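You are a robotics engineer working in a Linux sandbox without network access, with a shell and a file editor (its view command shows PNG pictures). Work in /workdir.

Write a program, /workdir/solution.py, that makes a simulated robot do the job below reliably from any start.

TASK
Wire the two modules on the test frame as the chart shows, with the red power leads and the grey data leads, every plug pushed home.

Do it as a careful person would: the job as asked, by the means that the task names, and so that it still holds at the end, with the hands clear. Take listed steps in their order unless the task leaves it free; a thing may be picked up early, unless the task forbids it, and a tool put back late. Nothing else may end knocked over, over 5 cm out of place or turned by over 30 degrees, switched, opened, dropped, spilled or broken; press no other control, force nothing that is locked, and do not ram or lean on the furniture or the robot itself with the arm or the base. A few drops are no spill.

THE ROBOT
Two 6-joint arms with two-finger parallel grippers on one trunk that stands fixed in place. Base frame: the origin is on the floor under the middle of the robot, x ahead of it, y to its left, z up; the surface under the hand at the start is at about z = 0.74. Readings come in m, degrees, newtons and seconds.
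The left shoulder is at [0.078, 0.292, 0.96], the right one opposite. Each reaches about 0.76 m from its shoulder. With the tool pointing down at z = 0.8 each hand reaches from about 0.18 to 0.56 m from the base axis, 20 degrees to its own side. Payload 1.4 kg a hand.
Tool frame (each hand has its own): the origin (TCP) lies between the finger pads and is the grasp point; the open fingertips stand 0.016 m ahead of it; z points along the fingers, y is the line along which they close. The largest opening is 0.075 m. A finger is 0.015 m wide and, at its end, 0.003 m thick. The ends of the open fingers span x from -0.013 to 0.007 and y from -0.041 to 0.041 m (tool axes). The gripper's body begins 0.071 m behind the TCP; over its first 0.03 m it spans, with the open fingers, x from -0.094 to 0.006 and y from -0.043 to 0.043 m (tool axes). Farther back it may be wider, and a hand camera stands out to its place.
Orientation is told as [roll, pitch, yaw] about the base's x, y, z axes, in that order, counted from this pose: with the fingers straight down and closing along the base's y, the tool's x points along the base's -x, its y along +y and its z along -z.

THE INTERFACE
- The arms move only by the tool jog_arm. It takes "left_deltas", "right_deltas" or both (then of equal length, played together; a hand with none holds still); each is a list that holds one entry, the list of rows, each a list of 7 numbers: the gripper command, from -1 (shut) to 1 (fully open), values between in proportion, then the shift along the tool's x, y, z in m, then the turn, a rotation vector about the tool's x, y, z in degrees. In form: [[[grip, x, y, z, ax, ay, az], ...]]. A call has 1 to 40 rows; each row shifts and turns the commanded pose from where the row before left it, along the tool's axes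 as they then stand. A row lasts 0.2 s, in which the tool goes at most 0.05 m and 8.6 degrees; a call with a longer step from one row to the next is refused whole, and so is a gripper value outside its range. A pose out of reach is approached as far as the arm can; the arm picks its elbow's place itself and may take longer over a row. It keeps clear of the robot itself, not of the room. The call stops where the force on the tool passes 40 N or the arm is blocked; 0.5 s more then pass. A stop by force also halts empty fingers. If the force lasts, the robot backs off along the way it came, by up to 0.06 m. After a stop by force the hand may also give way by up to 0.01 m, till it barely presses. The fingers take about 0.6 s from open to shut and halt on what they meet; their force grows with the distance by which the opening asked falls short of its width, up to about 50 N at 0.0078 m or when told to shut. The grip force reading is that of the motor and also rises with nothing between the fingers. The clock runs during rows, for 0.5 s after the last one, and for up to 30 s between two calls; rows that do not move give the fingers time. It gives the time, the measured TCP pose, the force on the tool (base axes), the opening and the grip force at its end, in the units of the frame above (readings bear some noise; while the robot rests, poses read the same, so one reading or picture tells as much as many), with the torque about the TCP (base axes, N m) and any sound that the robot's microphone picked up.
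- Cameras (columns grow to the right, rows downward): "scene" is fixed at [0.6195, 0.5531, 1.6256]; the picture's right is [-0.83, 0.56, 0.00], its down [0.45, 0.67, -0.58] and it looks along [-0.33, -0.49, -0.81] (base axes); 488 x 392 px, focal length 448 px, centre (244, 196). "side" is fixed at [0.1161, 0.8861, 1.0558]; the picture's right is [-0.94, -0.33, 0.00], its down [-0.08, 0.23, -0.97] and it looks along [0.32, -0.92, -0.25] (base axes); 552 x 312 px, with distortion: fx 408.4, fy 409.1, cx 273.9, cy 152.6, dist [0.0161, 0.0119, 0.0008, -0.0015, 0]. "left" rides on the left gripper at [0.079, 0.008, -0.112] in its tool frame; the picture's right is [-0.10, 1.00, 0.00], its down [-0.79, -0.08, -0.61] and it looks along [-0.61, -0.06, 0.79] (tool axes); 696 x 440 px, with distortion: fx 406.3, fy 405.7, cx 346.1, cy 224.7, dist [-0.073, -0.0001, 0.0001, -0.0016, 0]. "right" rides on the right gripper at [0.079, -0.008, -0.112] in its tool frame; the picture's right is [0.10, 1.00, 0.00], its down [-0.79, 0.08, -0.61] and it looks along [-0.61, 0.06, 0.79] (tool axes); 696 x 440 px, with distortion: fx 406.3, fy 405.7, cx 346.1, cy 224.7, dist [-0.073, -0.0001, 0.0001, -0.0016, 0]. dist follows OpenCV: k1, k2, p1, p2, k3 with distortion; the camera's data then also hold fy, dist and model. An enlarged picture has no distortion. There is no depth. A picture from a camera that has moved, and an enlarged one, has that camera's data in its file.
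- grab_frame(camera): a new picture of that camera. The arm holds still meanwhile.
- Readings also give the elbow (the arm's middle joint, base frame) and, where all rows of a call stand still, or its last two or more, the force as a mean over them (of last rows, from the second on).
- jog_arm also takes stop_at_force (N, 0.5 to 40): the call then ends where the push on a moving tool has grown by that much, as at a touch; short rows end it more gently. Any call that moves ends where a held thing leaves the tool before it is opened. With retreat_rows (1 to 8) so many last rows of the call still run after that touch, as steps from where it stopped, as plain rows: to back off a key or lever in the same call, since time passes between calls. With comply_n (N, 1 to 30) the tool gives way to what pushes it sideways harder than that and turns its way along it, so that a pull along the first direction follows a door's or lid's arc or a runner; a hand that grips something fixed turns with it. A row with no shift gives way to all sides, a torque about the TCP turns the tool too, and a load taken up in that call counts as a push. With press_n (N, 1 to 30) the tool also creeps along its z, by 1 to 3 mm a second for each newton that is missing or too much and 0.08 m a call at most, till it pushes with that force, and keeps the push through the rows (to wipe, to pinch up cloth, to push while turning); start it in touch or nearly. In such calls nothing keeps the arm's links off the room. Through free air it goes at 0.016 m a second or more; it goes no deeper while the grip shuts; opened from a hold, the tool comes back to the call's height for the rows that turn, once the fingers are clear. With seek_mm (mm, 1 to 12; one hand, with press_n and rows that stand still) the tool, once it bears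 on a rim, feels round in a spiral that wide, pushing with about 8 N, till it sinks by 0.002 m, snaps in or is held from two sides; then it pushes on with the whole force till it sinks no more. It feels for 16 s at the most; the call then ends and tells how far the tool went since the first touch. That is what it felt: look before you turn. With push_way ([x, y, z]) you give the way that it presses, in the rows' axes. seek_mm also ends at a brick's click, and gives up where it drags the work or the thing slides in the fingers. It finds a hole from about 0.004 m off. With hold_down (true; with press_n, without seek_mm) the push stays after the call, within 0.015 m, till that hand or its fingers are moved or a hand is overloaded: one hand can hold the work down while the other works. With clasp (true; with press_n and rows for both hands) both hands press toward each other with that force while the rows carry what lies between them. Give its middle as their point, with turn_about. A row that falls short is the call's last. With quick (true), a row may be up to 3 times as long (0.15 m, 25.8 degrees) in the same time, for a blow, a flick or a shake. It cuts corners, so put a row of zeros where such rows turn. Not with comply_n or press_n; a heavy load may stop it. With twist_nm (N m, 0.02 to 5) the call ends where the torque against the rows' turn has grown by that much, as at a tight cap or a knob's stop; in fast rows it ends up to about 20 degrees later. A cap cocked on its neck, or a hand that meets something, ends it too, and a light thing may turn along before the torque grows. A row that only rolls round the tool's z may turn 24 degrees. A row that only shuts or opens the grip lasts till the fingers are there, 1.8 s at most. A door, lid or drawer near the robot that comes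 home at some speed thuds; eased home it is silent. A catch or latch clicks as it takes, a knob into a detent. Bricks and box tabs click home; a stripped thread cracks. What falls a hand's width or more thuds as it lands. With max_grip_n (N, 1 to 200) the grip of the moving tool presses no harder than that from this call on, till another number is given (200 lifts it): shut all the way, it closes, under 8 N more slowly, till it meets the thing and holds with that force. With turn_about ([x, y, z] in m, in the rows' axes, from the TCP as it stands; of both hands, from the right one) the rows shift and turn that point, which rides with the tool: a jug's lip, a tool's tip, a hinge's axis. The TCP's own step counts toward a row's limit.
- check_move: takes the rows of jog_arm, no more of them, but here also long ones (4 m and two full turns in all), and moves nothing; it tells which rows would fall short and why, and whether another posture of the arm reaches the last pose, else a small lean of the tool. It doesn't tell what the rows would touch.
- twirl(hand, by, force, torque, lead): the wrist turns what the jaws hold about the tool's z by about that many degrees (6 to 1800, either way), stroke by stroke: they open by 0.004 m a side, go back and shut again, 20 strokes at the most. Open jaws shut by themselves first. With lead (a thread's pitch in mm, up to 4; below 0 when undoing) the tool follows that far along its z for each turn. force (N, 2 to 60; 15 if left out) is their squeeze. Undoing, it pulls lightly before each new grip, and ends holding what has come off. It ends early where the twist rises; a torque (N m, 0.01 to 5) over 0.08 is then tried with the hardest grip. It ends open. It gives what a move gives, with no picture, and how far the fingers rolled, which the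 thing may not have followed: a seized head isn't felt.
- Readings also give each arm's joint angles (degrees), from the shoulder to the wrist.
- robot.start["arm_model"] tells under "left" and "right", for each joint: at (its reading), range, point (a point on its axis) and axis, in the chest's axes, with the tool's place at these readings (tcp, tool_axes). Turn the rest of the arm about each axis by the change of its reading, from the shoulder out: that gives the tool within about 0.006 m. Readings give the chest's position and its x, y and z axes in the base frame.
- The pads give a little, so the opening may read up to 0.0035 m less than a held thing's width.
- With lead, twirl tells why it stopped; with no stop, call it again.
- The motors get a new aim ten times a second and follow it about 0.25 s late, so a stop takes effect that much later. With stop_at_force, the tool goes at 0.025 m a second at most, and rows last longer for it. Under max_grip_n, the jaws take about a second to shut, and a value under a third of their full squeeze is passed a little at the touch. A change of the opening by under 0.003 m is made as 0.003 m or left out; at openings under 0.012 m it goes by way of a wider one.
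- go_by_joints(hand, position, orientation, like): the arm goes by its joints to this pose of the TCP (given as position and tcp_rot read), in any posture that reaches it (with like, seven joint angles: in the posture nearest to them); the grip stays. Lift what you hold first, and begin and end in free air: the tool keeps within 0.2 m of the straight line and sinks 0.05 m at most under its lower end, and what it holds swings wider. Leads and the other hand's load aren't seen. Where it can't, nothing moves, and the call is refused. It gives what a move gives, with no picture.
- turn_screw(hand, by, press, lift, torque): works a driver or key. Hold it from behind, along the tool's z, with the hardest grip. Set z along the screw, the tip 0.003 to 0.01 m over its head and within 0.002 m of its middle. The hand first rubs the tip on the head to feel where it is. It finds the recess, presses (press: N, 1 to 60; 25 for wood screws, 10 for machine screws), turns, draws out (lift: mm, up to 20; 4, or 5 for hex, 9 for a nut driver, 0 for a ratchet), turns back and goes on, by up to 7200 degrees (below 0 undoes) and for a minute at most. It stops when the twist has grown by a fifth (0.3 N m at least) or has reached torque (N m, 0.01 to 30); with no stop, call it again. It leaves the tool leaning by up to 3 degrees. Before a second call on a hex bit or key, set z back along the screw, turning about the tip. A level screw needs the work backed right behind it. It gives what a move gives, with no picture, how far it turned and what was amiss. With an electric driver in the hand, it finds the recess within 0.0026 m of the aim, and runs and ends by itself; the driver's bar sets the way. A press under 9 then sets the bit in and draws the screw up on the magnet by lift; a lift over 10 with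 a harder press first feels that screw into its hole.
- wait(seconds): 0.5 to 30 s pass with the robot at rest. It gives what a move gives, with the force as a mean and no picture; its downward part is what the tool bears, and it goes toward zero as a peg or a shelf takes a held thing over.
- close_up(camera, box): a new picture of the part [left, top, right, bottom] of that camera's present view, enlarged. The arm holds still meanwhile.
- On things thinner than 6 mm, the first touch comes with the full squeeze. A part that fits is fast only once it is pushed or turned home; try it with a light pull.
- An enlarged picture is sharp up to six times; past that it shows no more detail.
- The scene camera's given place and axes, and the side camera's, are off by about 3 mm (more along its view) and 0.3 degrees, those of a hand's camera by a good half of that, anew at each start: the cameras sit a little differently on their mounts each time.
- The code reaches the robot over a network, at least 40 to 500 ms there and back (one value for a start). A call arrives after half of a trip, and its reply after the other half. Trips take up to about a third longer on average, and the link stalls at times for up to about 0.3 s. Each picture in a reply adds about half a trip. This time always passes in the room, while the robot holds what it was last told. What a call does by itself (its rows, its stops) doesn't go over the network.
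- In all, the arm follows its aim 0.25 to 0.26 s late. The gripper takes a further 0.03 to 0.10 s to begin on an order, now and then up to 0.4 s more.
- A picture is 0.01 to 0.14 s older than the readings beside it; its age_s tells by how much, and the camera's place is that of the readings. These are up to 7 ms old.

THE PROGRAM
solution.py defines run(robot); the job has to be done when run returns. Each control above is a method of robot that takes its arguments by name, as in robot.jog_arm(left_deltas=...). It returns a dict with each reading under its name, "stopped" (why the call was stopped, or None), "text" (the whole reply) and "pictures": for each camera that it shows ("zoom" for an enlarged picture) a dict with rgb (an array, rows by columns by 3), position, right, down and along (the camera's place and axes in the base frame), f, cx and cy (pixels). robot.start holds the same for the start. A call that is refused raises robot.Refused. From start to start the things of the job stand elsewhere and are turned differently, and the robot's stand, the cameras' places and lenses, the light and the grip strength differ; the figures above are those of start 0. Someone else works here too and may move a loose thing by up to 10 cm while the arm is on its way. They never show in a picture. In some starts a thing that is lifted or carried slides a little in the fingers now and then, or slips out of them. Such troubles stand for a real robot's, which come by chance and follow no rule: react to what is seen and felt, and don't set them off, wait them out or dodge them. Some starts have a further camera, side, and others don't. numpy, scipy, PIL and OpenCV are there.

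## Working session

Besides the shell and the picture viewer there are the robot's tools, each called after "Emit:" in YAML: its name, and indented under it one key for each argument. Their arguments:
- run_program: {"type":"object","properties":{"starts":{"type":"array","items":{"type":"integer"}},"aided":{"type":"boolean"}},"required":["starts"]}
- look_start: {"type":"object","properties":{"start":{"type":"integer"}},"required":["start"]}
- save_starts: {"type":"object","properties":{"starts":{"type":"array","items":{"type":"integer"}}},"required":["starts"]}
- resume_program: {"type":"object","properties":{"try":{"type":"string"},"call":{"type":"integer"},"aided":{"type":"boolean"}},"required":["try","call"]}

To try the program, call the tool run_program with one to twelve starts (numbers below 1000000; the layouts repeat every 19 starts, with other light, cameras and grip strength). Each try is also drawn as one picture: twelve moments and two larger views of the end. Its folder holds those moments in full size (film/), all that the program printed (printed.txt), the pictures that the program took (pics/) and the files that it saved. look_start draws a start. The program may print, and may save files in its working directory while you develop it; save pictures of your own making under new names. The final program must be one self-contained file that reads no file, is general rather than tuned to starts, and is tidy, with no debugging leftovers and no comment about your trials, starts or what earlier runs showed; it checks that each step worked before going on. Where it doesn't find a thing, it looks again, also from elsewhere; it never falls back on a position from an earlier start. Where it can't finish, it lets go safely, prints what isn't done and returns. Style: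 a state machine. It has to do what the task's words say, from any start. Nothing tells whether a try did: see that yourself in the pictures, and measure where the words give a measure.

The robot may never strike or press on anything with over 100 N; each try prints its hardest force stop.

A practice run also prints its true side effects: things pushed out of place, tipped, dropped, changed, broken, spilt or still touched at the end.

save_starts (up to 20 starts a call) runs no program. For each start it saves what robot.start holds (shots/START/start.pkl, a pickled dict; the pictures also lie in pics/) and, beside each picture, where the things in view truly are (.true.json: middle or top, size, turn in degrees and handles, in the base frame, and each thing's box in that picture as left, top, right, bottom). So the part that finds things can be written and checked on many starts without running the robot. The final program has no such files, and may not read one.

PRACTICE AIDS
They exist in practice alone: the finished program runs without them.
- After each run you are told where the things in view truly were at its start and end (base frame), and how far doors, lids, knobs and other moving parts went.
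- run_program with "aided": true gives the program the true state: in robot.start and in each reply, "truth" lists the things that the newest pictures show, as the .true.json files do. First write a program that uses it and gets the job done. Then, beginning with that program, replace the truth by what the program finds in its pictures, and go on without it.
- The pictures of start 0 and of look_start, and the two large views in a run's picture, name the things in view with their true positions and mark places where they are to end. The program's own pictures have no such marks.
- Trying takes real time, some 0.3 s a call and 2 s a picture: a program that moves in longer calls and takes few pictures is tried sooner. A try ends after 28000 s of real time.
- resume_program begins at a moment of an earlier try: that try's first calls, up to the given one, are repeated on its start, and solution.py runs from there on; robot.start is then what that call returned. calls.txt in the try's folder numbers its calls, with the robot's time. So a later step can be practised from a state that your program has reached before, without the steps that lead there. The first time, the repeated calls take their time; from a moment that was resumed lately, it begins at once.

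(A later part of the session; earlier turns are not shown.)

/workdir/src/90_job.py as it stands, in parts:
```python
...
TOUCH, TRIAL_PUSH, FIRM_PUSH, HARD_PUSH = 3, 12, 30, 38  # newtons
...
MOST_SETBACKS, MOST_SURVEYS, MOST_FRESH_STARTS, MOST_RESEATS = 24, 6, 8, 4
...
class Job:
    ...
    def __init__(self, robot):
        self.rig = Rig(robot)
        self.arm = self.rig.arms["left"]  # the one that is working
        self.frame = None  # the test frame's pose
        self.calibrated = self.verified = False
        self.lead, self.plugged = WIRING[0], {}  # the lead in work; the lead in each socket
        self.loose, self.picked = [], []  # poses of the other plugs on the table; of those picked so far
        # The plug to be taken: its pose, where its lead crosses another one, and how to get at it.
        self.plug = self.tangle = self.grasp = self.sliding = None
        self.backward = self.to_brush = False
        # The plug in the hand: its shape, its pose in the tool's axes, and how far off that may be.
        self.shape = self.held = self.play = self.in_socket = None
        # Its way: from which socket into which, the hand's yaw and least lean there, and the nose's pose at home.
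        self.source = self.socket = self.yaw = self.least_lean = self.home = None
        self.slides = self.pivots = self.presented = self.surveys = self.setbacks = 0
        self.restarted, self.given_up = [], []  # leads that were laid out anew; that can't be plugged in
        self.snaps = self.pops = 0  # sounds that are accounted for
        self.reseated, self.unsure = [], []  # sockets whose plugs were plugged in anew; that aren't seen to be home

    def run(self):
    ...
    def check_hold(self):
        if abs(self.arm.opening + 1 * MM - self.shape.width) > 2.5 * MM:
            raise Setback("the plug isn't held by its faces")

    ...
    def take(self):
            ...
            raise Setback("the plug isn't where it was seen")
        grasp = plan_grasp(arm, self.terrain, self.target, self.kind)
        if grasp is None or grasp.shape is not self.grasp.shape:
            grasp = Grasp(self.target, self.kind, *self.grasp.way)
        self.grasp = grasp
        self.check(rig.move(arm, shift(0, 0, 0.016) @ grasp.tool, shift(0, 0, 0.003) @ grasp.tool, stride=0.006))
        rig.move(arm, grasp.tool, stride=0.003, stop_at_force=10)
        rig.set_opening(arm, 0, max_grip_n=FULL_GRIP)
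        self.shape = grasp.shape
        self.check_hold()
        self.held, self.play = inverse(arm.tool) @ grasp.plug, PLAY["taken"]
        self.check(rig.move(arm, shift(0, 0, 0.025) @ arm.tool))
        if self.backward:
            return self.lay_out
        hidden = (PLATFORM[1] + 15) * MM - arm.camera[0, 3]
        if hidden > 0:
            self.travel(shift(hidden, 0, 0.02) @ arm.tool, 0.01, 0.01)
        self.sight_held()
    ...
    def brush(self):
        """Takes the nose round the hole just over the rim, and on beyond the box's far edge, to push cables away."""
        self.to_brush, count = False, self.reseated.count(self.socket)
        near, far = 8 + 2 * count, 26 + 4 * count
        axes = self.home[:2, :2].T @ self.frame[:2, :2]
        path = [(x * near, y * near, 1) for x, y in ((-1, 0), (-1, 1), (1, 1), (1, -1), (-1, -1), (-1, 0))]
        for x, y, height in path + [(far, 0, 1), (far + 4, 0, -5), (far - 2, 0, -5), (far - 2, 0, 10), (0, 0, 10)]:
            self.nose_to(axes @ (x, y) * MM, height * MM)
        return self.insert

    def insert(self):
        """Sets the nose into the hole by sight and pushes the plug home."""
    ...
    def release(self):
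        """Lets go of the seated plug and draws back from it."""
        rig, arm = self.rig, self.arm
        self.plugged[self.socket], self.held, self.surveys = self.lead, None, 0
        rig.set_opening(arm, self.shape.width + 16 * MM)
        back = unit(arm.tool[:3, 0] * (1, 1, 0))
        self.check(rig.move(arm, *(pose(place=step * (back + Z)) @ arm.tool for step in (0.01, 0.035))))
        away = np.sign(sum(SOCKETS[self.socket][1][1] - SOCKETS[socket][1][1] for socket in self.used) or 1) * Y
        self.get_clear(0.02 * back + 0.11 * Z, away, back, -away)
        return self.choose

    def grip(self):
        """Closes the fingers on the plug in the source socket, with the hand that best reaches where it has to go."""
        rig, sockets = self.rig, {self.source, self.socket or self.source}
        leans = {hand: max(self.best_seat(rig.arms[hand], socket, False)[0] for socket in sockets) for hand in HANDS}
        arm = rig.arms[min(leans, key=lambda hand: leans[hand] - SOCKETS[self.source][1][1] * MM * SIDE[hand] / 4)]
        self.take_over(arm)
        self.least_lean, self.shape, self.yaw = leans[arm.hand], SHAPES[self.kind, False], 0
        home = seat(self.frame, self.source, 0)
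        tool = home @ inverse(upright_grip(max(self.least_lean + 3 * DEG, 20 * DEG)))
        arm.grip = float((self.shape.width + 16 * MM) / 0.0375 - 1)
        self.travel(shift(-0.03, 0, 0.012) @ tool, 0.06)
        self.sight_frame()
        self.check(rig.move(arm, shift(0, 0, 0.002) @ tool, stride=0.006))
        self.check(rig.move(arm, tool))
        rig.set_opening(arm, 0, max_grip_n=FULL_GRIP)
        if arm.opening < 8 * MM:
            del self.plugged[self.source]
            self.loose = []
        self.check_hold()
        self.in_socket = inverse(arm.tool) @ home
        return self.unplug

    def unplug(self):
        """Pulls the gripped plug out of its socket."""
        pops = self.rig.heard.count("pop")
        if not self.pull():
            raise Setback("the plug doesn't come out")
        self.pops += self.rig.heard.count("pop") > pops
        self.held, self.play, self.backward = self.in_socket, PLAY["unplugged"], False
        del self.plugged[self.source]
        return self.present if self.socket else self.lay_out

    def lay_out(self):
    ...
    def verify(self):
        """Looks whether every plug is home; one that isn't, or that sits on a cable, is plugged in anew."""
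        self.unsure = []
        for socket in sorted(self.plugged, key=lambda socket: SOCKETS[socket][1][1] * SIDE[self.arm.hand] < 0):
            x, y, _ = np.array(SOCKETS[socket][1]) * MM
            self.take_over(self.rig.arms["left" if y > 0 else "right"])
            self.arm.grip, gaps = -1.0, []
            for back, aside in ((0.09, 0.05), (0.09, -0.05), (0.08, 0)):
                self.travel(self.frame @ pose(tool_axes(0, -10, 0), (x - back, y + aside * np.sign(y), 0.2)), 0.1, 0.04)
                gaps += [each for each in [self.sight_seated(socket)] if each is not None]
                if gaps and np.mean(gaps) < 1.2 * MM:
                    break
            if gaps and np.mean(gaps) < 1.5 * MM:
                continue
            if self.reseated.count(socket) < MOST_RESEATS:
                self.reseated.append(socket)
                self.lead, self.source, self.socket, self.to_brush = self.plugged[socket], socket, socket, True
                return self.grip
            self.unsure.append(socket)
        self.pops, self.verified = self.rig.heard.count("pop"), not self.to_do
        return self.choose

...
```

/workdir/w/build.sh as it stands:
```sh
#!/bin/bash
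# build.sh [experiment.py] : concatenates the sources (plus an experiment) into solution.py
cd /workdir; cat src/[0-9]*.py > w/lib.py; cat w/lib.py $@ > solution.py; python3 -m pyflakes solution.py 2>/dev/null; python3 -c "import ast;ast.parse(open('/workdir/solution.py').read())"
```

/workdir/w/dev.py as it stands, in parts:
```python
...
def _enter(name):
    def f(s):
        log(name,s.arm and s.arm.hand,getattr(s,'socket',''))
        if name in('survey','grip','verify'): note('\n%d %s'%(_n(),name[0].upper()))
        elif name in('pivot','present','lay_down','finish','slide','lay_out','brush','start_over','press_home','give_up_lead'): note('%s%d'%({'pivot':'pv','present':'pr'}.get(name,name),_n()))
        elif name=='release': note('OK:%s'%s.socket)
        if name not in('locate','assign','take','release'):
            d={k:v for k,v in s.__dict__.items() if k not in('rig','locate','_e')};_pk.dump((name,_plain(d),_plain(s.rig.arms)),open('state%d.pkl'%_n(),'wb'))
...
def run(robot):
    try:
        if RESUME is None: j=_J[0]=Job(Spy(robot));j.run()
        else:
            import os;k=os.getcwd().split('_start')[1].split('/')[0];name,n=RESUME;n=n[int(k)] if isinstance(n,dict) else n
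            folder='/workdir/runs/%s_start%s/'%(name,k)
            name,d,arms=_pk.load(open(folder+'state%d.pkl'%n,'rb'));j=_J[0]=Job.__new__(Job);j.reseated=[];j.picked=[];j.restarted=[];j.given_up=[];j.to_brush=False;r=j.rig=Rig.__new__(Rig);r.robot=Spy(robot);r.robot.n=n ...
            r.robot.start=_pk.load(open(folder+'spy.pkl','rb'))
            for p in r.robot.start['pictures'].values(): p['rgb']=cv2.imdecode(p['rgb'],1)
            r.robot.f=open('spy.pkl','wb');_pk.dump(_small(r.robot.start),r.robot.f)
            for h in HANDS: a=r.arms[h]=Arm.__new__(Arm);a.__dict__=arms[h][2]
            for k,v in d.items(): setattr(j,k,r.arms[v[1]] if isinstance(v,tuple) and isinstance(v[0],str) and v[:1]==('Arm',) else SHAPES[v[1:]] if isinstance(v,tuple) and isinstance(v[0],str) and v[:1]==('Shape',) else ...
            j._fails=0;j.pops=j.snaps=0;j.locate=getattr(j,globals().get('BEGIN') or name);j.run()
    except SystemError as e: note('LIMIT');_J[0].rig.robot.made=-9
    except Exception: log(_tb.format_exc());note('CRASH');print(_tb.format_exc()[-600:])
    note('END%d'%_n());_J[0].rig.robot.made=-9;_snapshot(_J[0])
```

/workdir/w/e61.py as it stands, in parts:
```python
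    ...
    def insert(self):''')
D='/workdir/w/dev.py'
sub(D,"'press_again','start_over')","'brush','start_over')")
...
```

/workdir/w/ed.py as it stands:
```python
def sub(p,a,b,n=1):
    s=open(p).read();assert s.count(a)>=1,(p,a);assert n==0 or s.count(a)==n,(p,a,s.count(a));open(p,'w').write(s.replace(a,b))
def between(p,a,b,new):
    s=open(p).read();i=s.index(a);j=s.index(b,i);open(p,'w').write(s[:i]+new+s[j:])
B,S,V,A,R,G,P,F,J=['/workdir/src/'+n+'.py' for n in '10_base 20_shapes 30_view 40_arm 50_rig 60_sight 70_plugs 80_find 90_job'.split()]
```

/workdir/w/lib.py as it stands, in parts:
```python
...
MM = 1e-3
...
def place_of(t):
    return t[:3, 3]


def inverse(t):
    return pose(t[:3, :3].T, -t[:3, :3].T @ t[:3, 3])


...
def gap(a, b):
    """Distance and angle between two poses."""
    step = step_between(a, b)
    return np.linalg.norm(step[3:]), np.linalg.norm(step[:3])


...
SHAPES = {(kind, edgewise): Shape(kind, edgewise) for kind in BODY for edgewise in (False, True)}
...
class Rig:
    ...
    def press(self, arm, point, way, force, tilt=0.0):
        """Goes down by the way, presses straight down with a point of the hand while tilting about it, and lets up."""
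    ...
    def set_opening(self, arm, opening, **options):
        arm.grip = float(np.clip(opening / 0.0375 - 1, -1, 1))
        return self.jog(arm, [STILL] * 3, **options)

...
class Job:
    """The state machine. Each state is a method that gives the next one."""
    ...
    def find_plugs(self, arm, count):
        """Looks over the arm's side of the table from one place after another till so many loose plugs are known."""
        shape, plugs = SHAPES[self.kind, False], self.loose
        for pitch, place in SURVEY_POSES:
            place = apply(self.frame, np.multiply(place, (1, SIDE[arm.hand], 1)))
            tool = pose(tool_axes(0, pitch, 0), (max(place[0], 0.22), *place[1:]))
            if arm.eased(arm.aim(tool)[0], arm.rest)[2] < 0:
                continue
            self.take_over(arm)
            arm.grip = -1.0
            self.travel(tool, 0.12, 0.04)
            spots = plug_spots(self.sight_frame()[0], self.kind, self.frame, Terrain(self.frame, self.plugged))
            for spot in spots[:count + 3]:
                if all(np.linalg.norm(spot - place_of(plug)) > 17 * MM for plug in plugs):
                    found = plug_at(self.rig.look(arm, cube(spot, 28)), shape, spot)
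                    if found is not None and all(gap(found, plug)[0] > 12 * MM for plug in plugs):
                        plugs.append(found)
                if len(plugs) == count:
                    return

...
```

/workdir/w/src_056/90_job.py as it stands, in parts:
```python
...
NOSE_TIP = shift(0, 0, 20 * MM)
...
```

```bash
cd /workdir; FULL=1 w/s 083 877648 | head -24 | cut -c1-420; cat runs/083_start877648/sum.txt | sed -n 2,9p | cut -c420-1500
```

```text
== 083_start877648
35 S d(18,-223,h-9,t2,r-0)q0l25 H66(7,16) pv55 pr72 H23(-3,18) f9.0|8 (-1.0,0.6) * t-0.9,0.2,1.1|1 press_home92 F-0.3|0 OK:green OUT
98 S start_over112
112 G <pop> lay_out119 pr124 H21(-5,14) f7.4|8 (-0.5,0.2) t-1.3,-0.0,4.3|5 * F-0.5|0 OK:green OUT
150 S d(15,-333,h53,t1,r90)q3l35 H53(2,15) pv169 pr184 H20(-5,13) f10.5|7 (-0.8,0.0) t-0.6,0.6,3.2|2 * F1.0|1 press_home211 F0.1|0 OK:X
216 G <pop> pr223 H20(-2,12) f8.0|8 (-0.3,-0.1) t-1.0,-0.3,4.1|4 * F-0.2|0 OK:blue IN
249 S p(-97,172,h-26,t3,r-1)q0l10 H82(8,14) pv274 pr293 H30(-5,24) f8.4|8 (-0.5,-0.2) t-6.4,-0.1,6.4|6 (-0.5,0.2) t-6.5,-0.6,4.1|5 pr327 H64(-0,22) !!334:the fingers hold too little of the plug!! lay_down337
341 S p(-8,238,h28,t-3,r0)q0l30 H56(3,19) pv363 pr378 H19(-5,22) f8.8|8 (-1.4,0.1) t-1.6,0.8,6.2|7 * F-0.3|0 OK:A
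406 S p(-6,229,h-114,t42,r132)q2l50 !!425:isn't held by its faces!!
428 S p(-10,221,h-97,t27,r104)q3l25 !!438:isn't where it was seen!!
442 S start_over448
448 G <pop> lay_out454 pr459 H19(-2,11) f8.6|8 (-1.2,0.5) t-1.1,0.3,1.6|2 * F-0.0|0 OK:A
483 S p(22,298,h-109,t24,r3)q0l50 H54(1,20) pv504 pr518 H35(-3,23) f7.6|8 (-1.2,-0.3) t-1.6,-0.3,6.5|7 * F-0.3|0 OK:green 5 V
548 G <pop> pr554 H18(-1,12) f8.8|8 (-1.1,0.3) t-2.6,-0.5,7.6|8 (-1.1,-0.6) t-1.5,0.6,6.8|7 * F-0.4|0 OK:C
599 S p(-63,308,h9,t-3,r0)q0l30 H55(4,18) pv613 pr628 H17(-3,21) f8.0|8 (-1.4,-0.2) t-0.9,0.5,4.1|4 * F-0.2|0 OK:blue 5 V
652 S p(51,233,h-29,t-3,r13)q0l10 H74(8,18) pv665 pr682 H17(-4,24) f7.4|8 (-0.9,0.0) t-1.0,0.2,3.8|4 * F-0.2|0 OK:A
710 S d(-123,-193,h26,t2,r-0)q0l20 H72(8,17) pv729 pr746 H31(-6,19) f8.1|8 (-1.0,-1.7) t0.3,-2.5,8.0|8 (-1.5,0.3) t-1.7,0.5,6.5|7 F3.5|4 * H-0.8|0 OK:Y
786 S d(-100,-221,h46,t2,r0)q0l20 H77(9,15) pv804 pr822 H27(-7,16) f-0.9|4 pr834 H-25(1,27) !!841:the fingers hold too little of the plug!! lay_down844
848 S d(-6,-210,h45,t1,r90)q3l10 H91(4,14) pv861 !!881:row 6 (right hand): the force on the tool passed its limit !! <held 884> <held 885> lay_down886
890 S start_over894
894 G <pop> lay_out900 pr905 H17(-1,12) f7.5|8 (-0.0,0.0) t-0.7,0.6,6.8|7 F2.5|3 * H-0.0|0 OK:Y
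939 S d(57,-313,h51,t9,r119)q3l20 H72(4,16) pv952 pr970 H38(-13,12) f7.9|8 (-0.8,0.2) t-1.4,1.2,6.2|7 F2.9|6 H3.6|7 pr997 H37(-12,11) f7.3|8 (-0.8,0.3) t-0.1,-0.1,8.5|8 (-1.1,0.1) t-0.8,1.2,5.9|7 F3.9|7 pr1035 H38(-13,11) f8.3|8 (-1.2,0.5) t-1.1,0.2,6.8|8 F4.0|8 H5.3|8 pr1064 H37(-13,12) f7.2|8 (-1.4,-0.0) t-1.3,0.3,8.3|8 (-0.8,0.1) t-1.8,1.2,6.7|7 F3.8|7 pr1102 !!1102:doesn't go in!! lay_down1105
1109 S d(12,-296,h-70,t24,r-3)q0l45 H42(1,18) pv1122 pr1135 H16(-3,18) f8.4|8 (-0.3,-0.3) t-0.6,-0.1,4.4|5 * F0.0|0 OK:green IN
1161 V green OUT=2.3|2 green OUT=2.3|2 green OUT=2.9|2
```

```bash
cd /workdir; FULL=1 w/s 083 877648 | sed -n '24,60p' | sed -E 's/\(-?[0-9.]+,-?[0-9.]+\) //g' | cut -c1-330; grep -E "^\[11(6[1-9]|7[0-9]|8[0-9]|9[0-9])\]" runs/083_start877648/log.txt | cut -c1-160 | head -50
```

```text
1161 V green OUT=2.3|2 green OUT=2.3|2 green OUT=2.9|2
1170 G <pop> !!1176:isn't held by its faces!!
1180 V green OUT=None|6 green OUT=None|6 green OUT=None|6
1189 G !!1194:isn't held by its faces!!
1197 V green 5 V=1.1|1 Y=None|2 <pop> Y=None|5 Y=None|3
1209 G !!1214:isn't held by its faces!!
1217 V green 5 V=1.0|1 green IN=0.9|0 blue IN=2.7|2 blue IN=2.3|2 blue IN=2.5|2
1233 G <pop> pr1239 H18f8.2|8 brush1250 t-1.2,-0.0,3.7|4 * F0.0|0 OK:blue IN
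1278 V C=0.2|0 blue 5 V=0.4|0 A=0.4|0 blue IN=0.6|0 green 5 V=None|1 green 5 V=None|1 green 5 V=None|1
1300 G <pop> pr1306 H20f9.6|8 brush1317 t-1.0,0.8,7.0|7 * F-1.6|0 OK:green 5 V
1347 V green IN=1.6|1 green IN=None|1 green IN=1.0|1 green 5 V=0.7|0 C=0.7|0 blue 5 V=0.4|0 A=0.4|0 blue IN=0.7|0
1372 S start_over1415
1415 G <pop> lay_out1421 pr1426 H19f8.4|8 t-1.1,0.0,4.2|5 * F0.1|0 OK:blue IN
1452 S d(-17,256,h-103,t-2,r-1)q0l5 !!1483:isn't held by its faces!!
1487 S d(-20,258,h-101,t-1,r70)q3l15 H74pv1521 pr1539 H17f9.9|7 t-0.9,-1.1,5.4|4 F4.8|4 H5.0|4 TILTt0.8,-1.0,3.7|4 H4.5|4 pr1571 H19f9.5|8 t-0.5,-0.3,6.7|7 * F-0.2|0 OK:X
1601 G <pop> pr1608 H19f8.5|8 t-0.9,0.6,6.6|7 * F-0.3|0 OK:green OUT
1640 S d(-62,-204,h12,t2,r-0)q0l15 H79pv1653 pr1672 H15f7.7|8 t-0.7,-0.4,2.2|2 * F-0.2|0 OK:Y
1704 V green IN=None|1 green IN=None|1 green IN=None|1
1713 G <pop> pr1721 H24f10.7|8 brush1732 t-1.5,-0.4,8.4|8 t-3.4,0.1,7.7|8 t-1.9,-1.1,7.8|8 t-1.1,0.0,7.7|8 t-1.0,0.5,7.6|8 pr1797 H40!!1804:the fingers hold too little of the plug!! <held 1807> <held 1808> <held 1809> <held 1810> <held 1811> <held 1813> lay_down1813 <pop> !!1814:row 16 (left hand): the force on the tool passed i
1817 V <pop> C=1.3|1 !!1821:the hand doesn't get to its place!! <pop>
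1823 V C=1.2|1 blue 5 V=0.6|0 A=1.0|0 blue IN=None|0 blue IN=None|0 blue IN=None|0
1841 G !!1846:isn't held by its faces!!
1849 V C=1.0|1 blue 5 V=0.3|0 A=0.6|0 green 5 V=None|-2 green 5 V=None|-2 green 5 V=None|-2
1868 G !!1873:isn't held by its faces!!
1876 V green OUT=None|-2 green OUT=None|-2 green OUT=None|-2
1885 G !!1890:isn't held by its faces!!
1893 V Y=0.3|0 C=1.0|1 blue 5 V=0.4|0 A=0.8|0
1906 S !!1951:no loose data plug is to be seen!!
1953 S <thud> d(97,190,h117,t-12,r163)q2l15 H66pv2008 pr2024 H19f8.0|8 brush2035 t-0.9,0.2,1.9|2 * F-0.8|0 OK:blue IN
2061 S start_over2098
2098 G <pop> lay_out2104 pr2110 H19f8.5|8 t-0.3,0.1,2.4|2 * F-0.2|0 OK:blue IN
2142 S d(16,347,h-8,t19,r0)q0l45 H50pv2187 pr2201 H33f7.8|8 t-1.3,-0.2,7.1|8 F6.9|8 t-0.1,1.3,6.9|7 F2.7|3 H1.7|3 * TILTt-0.9,0.4,-1.0|0 press_home2245 F-1.2|0 OK:X
2250 G <pop> pr2257 H17f8.7|9 t-1.8,0.5,3.7|4 * F-0.6|0 OK:green OUT
2289 S p(-59,141,h49,t30,r122)q9l99 slide2296 !!2305:isn't where it was seen!!
2309 S p(-59,142,h51,t32,r124)q9l99 slide2315 !!2323:isn't where it was seen!!
2327 S start_over2335
2335 G <pop> lay_out2341 pr2346 H20f8.8|8 t-1.4,0.1,4.1|4 * F-0.3|0 OK:B
[1161] choose right green IN
[1161] verify right green IN
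[1163]   frame [ 0.  -0.  -0.   0.2  0.2  0.1] 0.81 31 0.2s
[1164]   seated fit [ 5.   0.   0.5 -0.2  1.5 -1.1] 0.74
[1164]   seated green OUT 0.0022846438752988606
[1166]   frame [-0.  -0.1 -0.   0.8 -0.3 -0. ] 0.77 11 0.2s
[1167]   seated fit [ 4.5  1.1  0.3 -0.5  1.3 -0.8] 0.80
[1167]   seated green OUT 0.0022710972951188683
[1169]   frame [ 0.1  0.   0.  -0.5  0.6  0.2] 0.68 10 0.4s
[1170]   seated fit [ 4.   0.6 -0.6 -0.3  1.8 -1.9] 0.70
[1170]   seated green OUT 0.0028699583182430002
[1170] grip right green OUT
[1172]   frame [-0.1  0.  -0.1  0.3 -0.5 -0.5] 0.58 65 0.4s
[1175] unplug right green OUT
[1176]   jog  [ 0.1 -0.5 -1.8] 27.7 pop 
[1176] SETBACK the plug isn't held by its faces
[1177] recover right green OUT
[1180] choose right green OUT
[1180] verify right green OUT
[1182]   frame [-0.1 -0.1 -0.2  1.3 -1.   0. ] 0.80 38 0.2s
[1183]   seated fit [-2.  -2.  -0.9  0.8 -0.8 -3.4] 0.44
[1183]   seated green OUT None
[1185]   frame [-0.1 -0.1 -0.   1.2 -0.7  0. ] 0.77 11 0.1s
[1186]   seated fit [ 1.6 -6.3  1.1  2.7  0.8 -4.9] 0.41
[1186]   seated green OUT None
[1188]   frame [-1.1  0.7 -0.4 -3.2 -7.9 -4.5] 0.17 10 0.2s
[1189]   seated fit [ 0.  -1.2 -0.1  0.5 -0.1 -3.4] 0.34
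[1189]   seated green OUT None
[1189] grip right green OUT
[1191]   frame [-0.1  0.  -0.2  0.9 -1.1 -0.6] 0.64 71 0.2s
[1194] SETBACK the plug isn't held by its faces
[1195] recover right green OUT
[1197] choose right green OUT
[1197] verify right green OUT
[1199]   frame [ 0.  -0.1 -0.1  0.8  0.   0.6] 0.75 45 0.2s
```

```bash
cd /workdir; d=runs/083_start877648; ls $d | grep -E "^v1(1[6-9]|2[0-4])" | tr '\n' ' '; w/m 3 0.75 $d/v1163.jpg $d/v1164.jpg $d/v1166.jpg $d/v1167.jpg $d/v1172.jpg $d/v1177s.jpg $d/v1182.jpg $d/v1183.jpg $d/v1190.jpg $d/v1195s.jpg $d/v1210.jpg $d/v1215s.jpg
```

```text
v1163.jpg v1164.jpg v1166.jpg v1167.jpg v1169.jpg v1170.jpg v1172.jpg v1177s.jpg v1182.jpg v1183.jpg v1185.jpg v1186.jpg v1188.jpg v1189.jpg v1191.jpg v1195s.jpg v1199.jpg v1200.jpg v1202.jpg v1203.jpg v1205.jpg v1206.jpg v1208.jpg v1209.jpg v1211.jpg v1215s.jpg v1219.jpg v1220.jpg v1222.jpg v1223.jpg v1226.jpg v1227.jpg v1229.jpg v1230.jpg v1232.jpg v1233.jpg v1235.jpg v1241.jpg v1246.jpg 
```

View /workdir/w/a.png

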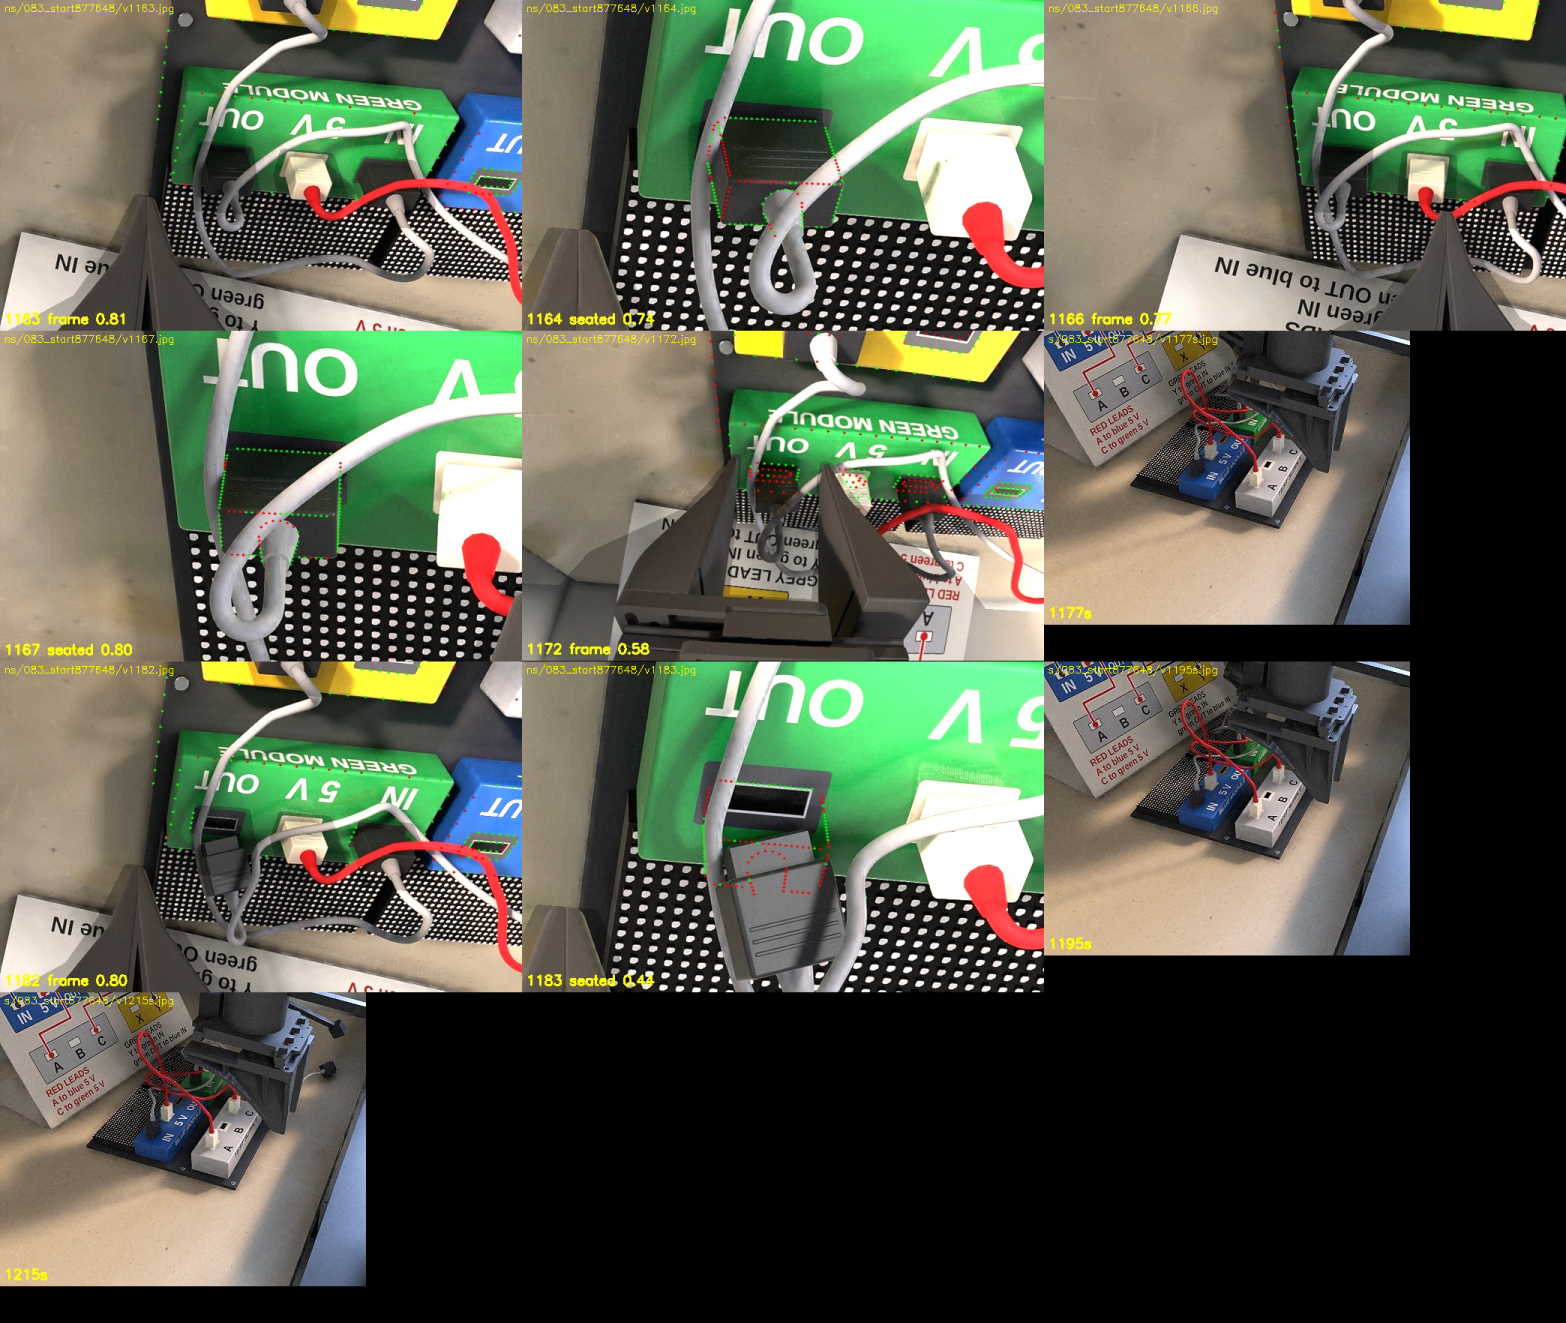

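```bash
cd /workdir; for k in 195395 547554 834678; do FULL=1 w/s 083 $k | grep -E " V |brush" | sed -E 's/\(-?[0-9.]+,-?[0-9.]+\) //g' | cut -c1-260; n=$(grep -oE "brush[0-9]+" runs/083_start$k/sum.txt | head -1 | tr -d a-z); awk -v n=$n -F'[][]' '$2>n && $2<=n+11 && /jog/' runs/083_start$k/log.txt | cut -c1-120; done; for k in 781662 528122; do FULL=1 w/s 083 $k | grep -E " V " | cut -c1-260; done
```

```text
624 V green OUT=1.2|0 green 5 V=0.4|0 Y=0.5|0 green IN=2.6|1 green IN=2.4|1 green IN=2.8|1
642 G <pop> pr648 H16f7.5|8 brush659 t-0.8,0.2,3.8|4 * F-0.4|0 OK:green IN
683 V green OUT=1.2|0 green OUT=0.9|0 green 5 V=0.6|0 Y=0.4|0 green IN=0.5|0 blue IN=0.9|0 C=0.5|0 blue 5 V=0.4|0 A=0.2|0 finish711 END712
[668]   jog  [-4.1 -0.8 17.4] 25.1  
600 V green OUT=0.9|0 green 5 V=0.3|0 Y=0.5|0 green IN=3.0|1 green IN=2.8|1 green IN=3.0|1
618 G <pop> pr624 H19f7.7|8 brush635 t-0.5,-0.4,6.4|7 * F-0.3|0 OK:green IN
667 V green OUT=0.9|0 green 5 V=0.9|0 Y=0.4|0 green IN=0.2|0 blue IN=0.2|0 C=0.4|0 blue 5 V=0.2|0 A=0.2|0 finish692 END693
[643]   jog  [-9.1  1.9 17.4] 25.2  
[644]   jog  [-22.4  -2.1  22.8] 25.2  
[645]   jog  [-24.2  -1.4   7.9] 25.2  
616 V green OUT=0.1|0 green 5 V=0.4|0 Y=0.7|0 green IN=2.2|1 green IN=1.9|1 green IN=2.3|1
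634 G <pop> pr640 H18f6.8|8 brush651 t-0.4,0.2,6.8|7 F3.0|3 * H0.2|0 OK:green IN
681 V green OUT=0.2|0 green 5 V=0.5|0 Y=0.6|0 green IN=0.6|0 blue IN=0.8|0 C=0.4|0 blue 5 V=0.3|0 A=0.4|0 finish706 END707
[658]   jog  [-11.7  -4.2   3.8] 25.3  
[659]   jog  [-14.9  -1.5  12.2] 25.3  
[660]   jog  [-14.9   3.   26.4] 25.3  
[661]   jog  [-23.6  -3.1  10.4] 25.3  
[662]   jog  [-13.6   2.9   8.8] 25.3  
602 V green OUT=1.1|0 green 5 V=0.3|0 Y=0.8|0 green IN=1.4|1 green IN=1.2|1 green IN=1.5|1 blue IN=0.4|0 C=1.5|0 C=0.9|0 C=0.9|0 blue 5 V=0.2|0 A=0.4|0 finish639 END640
618 V green OUT=0.3|0 green 5 V=0.3|0 Y=0.4|0 green IN=1.0|0 blue IN=0.6|0 C=0.4|0 blue 5 V=0.4|1 A=0.3|0 finish643 END644
```

```bash
cd /workdir; cat > /tmp/e6.py <<'EOF'
import sys; sys.path.insert(0,'/workdir/w')
from ed import *
sub(J,'''        if abs(self.arm.opening + 1 * MM - self.shape.width) > 2.5 * MM:
''','''        if not -3.5 * MM < self.arm.opening - self.shape.width < self.leeway:
''')
sub(J,'''        self.shape = self.held = self.play = self.in_socket = None
''','''        self.shape = self.held = self.play = self.in_socket = None
        self.leeway = 0.0  # how much wider than the plug the grip may be; a seated one may have a cable at its side
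''')
sub(J,'''        self.shape = grasp.shape
        self.check_hold()''','''        self.shape, self.leeway = grasp.shape, 1.5 * MM
        self.check_hold()''')
sub(J,'''        self.least_lean, self.shape, self.yaw = leans[arm.hand], SHAPES[self.kind, False], 0
''','''        self.least_lean, self.shape, self.yaw, self.leeway = leans[arm.hand], SHAPES[self.kind, False], 0, 5 * MM
''')
sub(J,'''        self.in_socket = inverse(arm.tool) @ home
        return self.unplug
''','''        self.in_socket = inverse(arm.tool) @ home
        among_cables = arm.opening > self.shape.width + 0.5 * MM or not self.to_brush
        if self.source == self.socket and among_cables and self.socket not in self.pushed:
            return self.push_back
        return self.unplug

    def push_back(self):
        """Pushes the gripped plug home where it stands, as cables hide it or lie in the grip."""
        self.pushed.append(self.socket)
        self.to_brush = False
        self.rig.press(self.arm, place_of(self.in_socket @ NOSE_TIP), 0, HARD_PUSH)
        return self.release
''')
sub(J,'''        self.reseated, self.unsure = [], []  # sockets whose plugs were plugged in anew; that aren't seen to be home
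''','''        # Sockets whose plugs were gripped again; that were then only pushed; that aren't seen to be home.
        self.reseated, self.pushed, self.unsure = [], [], []
''')
sub(J,'''            if self.reseated.count(socket) < MOST_RESEATS:
                self.reseated.append(socket)
                self.lead, self.source, self.socket, self.to_brush = self.plugged[socket], socket, socket, True
''','''            if self.reseated.count(socket) < MOST_RESEATS and (gaps or socket not in self.pushed):
                self.reseated.append(socket)
                self.lead, self.source, self.socket, self.to_brush = self.plugged[socket], socket, socket, bool(gaps)
''')
sub(J,'''        self.to_brush, count = False, self.reseated.count(self.socket)
        near, far = 8 + 2 * count, 26 + 4 * count
''','''        self.to_brush, count = False, np.clip(self.reseated.count(self.socket), 1, 3)
        near, far = 8 + 2 * count, 26 + 4 * count
''')
sub(J,'''        self.plugged[self.socket], self.held, self.surveys = self.lead, None, 0
        rig.set_opening(arm, self.shape.width + 16 * MM)''','''        self.plugged[self.socket], self.held, self.surveys, self.to_brush = self.lead, None, 0, False
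        rig.set_opening(arm, self.shape.width + 16 * MM)''')
sub(J,'''        self.pushed.append(self.socket)
        self.to_brush = False
''','''        self.pushed.append(self.socket)
''')
sub('/workdir/w/dev.py',"j.to_brush=False;","j.to_brush=False;j.pushed=[];j.leeway=.0015;")
sub('/workdir/w/dev.py',"'press_home',","'press_home','push_back',")
EOF
python3 /tmp/e6.py; sed -n '/def grip/,/def lay_out/p;/def verify/,/def recover/p' src/90_job.py; awk 'length>120{print FILENAME": "FNR": "length}' src/*.py; grep -E "^\[(9[89]|10[0-9]|11[0-2])\]" runs/083_start877648/log.txt | grep -vE "frame|FALSE" | cut -c1-150 | head -30
```

```text
    def grip(self):
        """Closes the fingers on the plug in the source socket, with the hand that best reaches where it has to go."""
        rig, sockets = self.rig, {self.source, self.socket or self.source}
        leans = {hand: max(self.best_seat(rig.arms[hand], socket, False)[0] for socket in sockets) for hand in HANDS}
        arm = rig.arms[min(leans, key=lambda hand: leans[hand] - SOCKETS[self.source][1][1] * MM * SIDE[hand] / 4)]
        self.take_over(arm)
        self.least_lean, self.shape, self.yaw, self.leeway = leans[arm.hand], SHAPES[self.kind, False], 0, 5 * MM
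        home = seat(self.frame, self.source, 0)
        tool = home @ inverse(upright_grip(max(self.least_lean + 3 * DEG, 20 * DEG)))
        arm.grip = float((self.shape.width + 16 * MM) / 0.0375 - 1)
        self.travel(shift(-0.03, 0, 0.012) @ tool, 0.06)
        self.sight_frame()
        self.check(rig.move(arm, shift(0, 0, 0.002) @ tool, stride=0.006))
        self.check(rig.move(arm, tool))
        rig.set_opening(arm, 0, max_grip_n=FULL_GRIP)
        if arm.opening < 8 * MM:
            del self.plugged[self.source]
            self.loose = []
        self.check_hold()
        self.in_socket = inverse(arm.tool) @ home
        among_cables = arm.opening > self.shape.width + 0.5 * MM or not self.to_brush
        if self.source == self.socket and among_cables and self.socket not in self.pushed:
            return self.push_back
        return self.unplug

    def push_back(self):
        """Pushes the gripped plug home where it stands, as cables hide it or lie in the grip."""
        self.pushed.append(self.socket)
        self.rig.press(self.arm, place_of(self.in_socket @ NOSE_TIP), 0, HARD_PUSH)
        return self.release

    def unplug(self):
        """Pulls the gripped plug out of its socket."""
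        pops = self.rig.heard.count("pop")
        if not self.pull():
            raise Setback("the plug doesn't come out")
        self.pops += self.rig.heard.count("pop") > pops
        self.held, self.play, self.backward = self.in_socket, PLAY["unplugged"], False
        del self.plugged[self.source]
        return self.present if self.socket else self.lay_out

    def lay_out(self):
    def verify(self):
        """Looks whether every plug is home; one that isn't, or that sits on a cable, is plugged in anew."""
        self.unsure = []
        for socket in sorted(self.plugged, key=lambda socket: SOCKETS[socket][1][1] * SIDE[self.arm.hand] < 0):
            x, y, _ = np.array(SOCKETS[socket][1]) * MM
            self.take_over(self.rig.arms["left" if y > 0 else "right"])
            self.arm.grip, gaps = -1.0, []
            for back, aside in ((0.09, 0.05), (0.09, -0.05), (0.08, 0)):
                self.travel(self.frame @ pose(tool_axes(0, -10, 0), (x - back, y + aside * np.sign(y), 0.2)), 0.1, 0.04)
                gaps += [each for each in [self.sight_seated(socket)] if each is not None]
                if gaps and np.mean(gaps) < 1.2 * MM:
                    break
            if gaps and np.mean(gaps) < 1.5 * MM:
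                continue
            if self.reseated.count(socket) < MOST_RESEATS and (gaps or socket not in self.pushed):
                self.reseated.append(socket)
                self.lead, self.source, self.socket, self.to_brush = self.plugged[socket], socket, socket, bool(gaps)
                return self.grip
            self.unsure.append(socket)
        self.pops, self.verified = self.rig.heard.count("pop"), not self.to_do
        return self.choose

    def recover(self):
[98] choose right green OUT
[98] survey right green OUT
[100]   spots [[10, -264], [95, -177], [159, -176]] 0.3s
[101]   plug [   9.1 -262.7    4.2] [171.3   1.1   0.2] 0.91 110 1.0s true d[-5.3 -0.4  1.8] yaw 172 tilt 90
[101]   plug [   9.3 -262.5    3.9] [171.9   1.9  -3. ] 0.82 99 0.1s true d[-5.5 -0.6  2.1] yaw 172 tilt 90
[105]   spots [[-10, -264], [-129, -188], [-116, -237], [-29, -240], [-172, -430]] 0.3s
[106]   plug [  -2.4 -260.3    9.9] [81.  -0.2 89.7] 0.85 49 0.8s true d[ 6.1 -2.9 -3.9] yaw 172 tilt 90
[106]   plug [  -3.6 -259.7   12.6] [81.1 -0.1 89.4] 0.83 48 0.1s true d[ 7.3 -3.5 -6.6] yaw 172 tilt 90
[107]   plug [-125.8 -192.6    5.9] [-153.9    2.6   -0.5] 1.00 111 0.9s true d[-4.9 -1.4  0.1] yaw -154 tilt 90
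[107]   plug [-125.8 -192.6    5.9] [-153.9    2.6   -0.5] 0.99 110 0.1s true d[-4.9 -1.4  0.1] yaw -154 tilt 90
[110]   spots [[177, -189], [203, -207], [137, 178], [206, -190], [97, 177], [-65, -29], [50, 175], [220, -111], [-44, 174], [-70, 226], [-76, 168], [
[111]   pick [  16.6 -223.1    5.9] others [[9.0, -262.0], [-4.0, -260.0], [-126.0, -193.0]]
[112] start_over left green OUT
[112] grip left None
```

```bash
cd /workdir; python3 - <<'EOF'
import sys; sys.path.insert(0,'/workdir/w')
from ed import *
sub(J,"all(gap(found, plug)[0] > 12 * MM for plug in plugs)","all(gap(found, plug)[0] > 17 * MM for plug in plugs)")
sub(J,'''"""Looks whether every plug is home; one that isn't, or that sits on a cable, is plugged in anew."""''','''"""Looks whether every plug is home; one that isn't, or that is hidden, is gripped and seated again."""''')
EOF
w/s 083 396791 | head -3; cat > w/x1.py <<'EOF'
LIMIT=85
BEGIN='verify'
_ss=Job.sight_seated;_C=[0]
def ss(s,k):
    r=_ss(s,k);_C[0]+=1
    return None if _C[0]<=3 else 0.003 if _C[0]<=6 else r
Job.sight_seated=ss
EOF
```

```text
== 083_start396791
32 S d(-91,-185,h-24,t1,r-0)q0l35 H72(7,17) pv51 pr68 H18(-5,18) t3.6 * F-0.4 OK:green OUT
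92 S d(19,-202,h-4,t1,r-0)q0l20 H71(7,15) pv110 pr128 H18(-4,17) t4.6 * F-0.2 OK:X
```

```bash
cd /workdir; EXTRA=w/x1.py w/b 073 92; sed -i "s/^RESUME=('073',92)/RESUME=('083',92)/" solution.py; tail -2 solution.py; ls runs/083_start396791/state92.pkl
```

```text
Job.sight_seated=ss
RESUME=('083',92)
runs/083_start396791/state92.pkl
```

Emit:
resume_program:
  try: "083_start396791"
  call: 92
  aided: true

```text
start 396791: the program ran to its end; ended at 272 s after 86 calls; force stops 0; side effects: tw grey0 is still touched; picture: runs/084_start396791/film.png
truly, at the start (base frame, m): red power lead middle [0.532, 0.244, 0.743]; power plug middle [0.445, 0.32, 0.746], turned -121.0 degrees; power plug middle [0.424, 0.284, 0.746], turned -121.0 degrees; red power lead middle [0.353, 0.147, 0.76]; power plug middle [0.256, 0.205, 0.746], turned -101.0 degrees; power plug middle [0.248, 0.163, 0.746], turned -101.0 degrees; grey data lead middle [0.375, -0.26, 0.743]; data plug middle [0.279, -0.195, 0.746], turned -114.0 degrees; data plug middle [0.262, -0.233, 0.746], turned -114.0 degrees; grey data lead middle [0.402, -0.42, 0.743]; data plug middle [0.301, -0.362, 0.746], turned -110.0 degrees; data plug middle [0.287, -0.402, 0.746], turned -110.0 degrees; wiring chart middle [0.717, 0.061, 0.873], turned -92.0 degrees
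truly, at the end (base frame, m): red power lead middle [0.532, 0.244, 0.743]; power plug middle [0.445, 0.32, 0.746], turned -121.0 degrees; power plug middle [0.424, 0.284, 0.746], turned -121.0 degrees; red power lead middle [0.353, 0.147, 0.76]; power plug middle [0.256, 0.205, 0.746], turned -101.0 degrees; power plug middle [0.248, 0.163, 0.746], turned -101.0 degrees; grey data lead middle [0.443, -0.144, 0.871]; data plug middle [0.472, -0.14, 0.789], turned -90.0 degrees; data plug middle [0.373, -0.079, 0.787], turned -90.0 degrees; grey data lead middle [0.402, -0.42, 0.743]; data plug middle [0.301, -0.362, 0.746], turned -110.0 degrees; data plug middle [0.287, -0.402, 0.746], turned -110.0 degrees; wiring chart middle [0.717, 0.061, 0.873], turned -92.0 degrees
```

```bash
cd /workdir; FULL=1 w/s 084; grep -E "jog|Traceback|Error" runs/084_start396791/log.txt | cut -c1-160; w/build.sh
```

```text
== 084_start396791
92 V green OUT=0.5|0 green OUT=1.2|0 green OUT=0.6|0
101 G push_back106 OK:green OUT
111 S d(20,-201,h-4,t1,r-0)q0l15 H70(7,15) pv130 pr148 H24(-5,17) f8.2|8 (-1.3,-0.0) t-1.6,-0.0,4.1|5 * F-0.1|0 OK:X
172 G LIMIT END178
[107]   jog  [ 0.7 -0.9 35.4] 25.1  
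[108]   jog  [-5.8 -2.8 15.6] 25.1  
[157]   jog  [-3.7 -0.8 22.1] 25.0  
[164]   jog  [-1.  -0.6 13.7] 25.0  
[167]   jog  [ 2.3  1.4 25. ] 25.0 snap 
[168]   jog  [-4.3 -4.3 13.8] 25.0  
```

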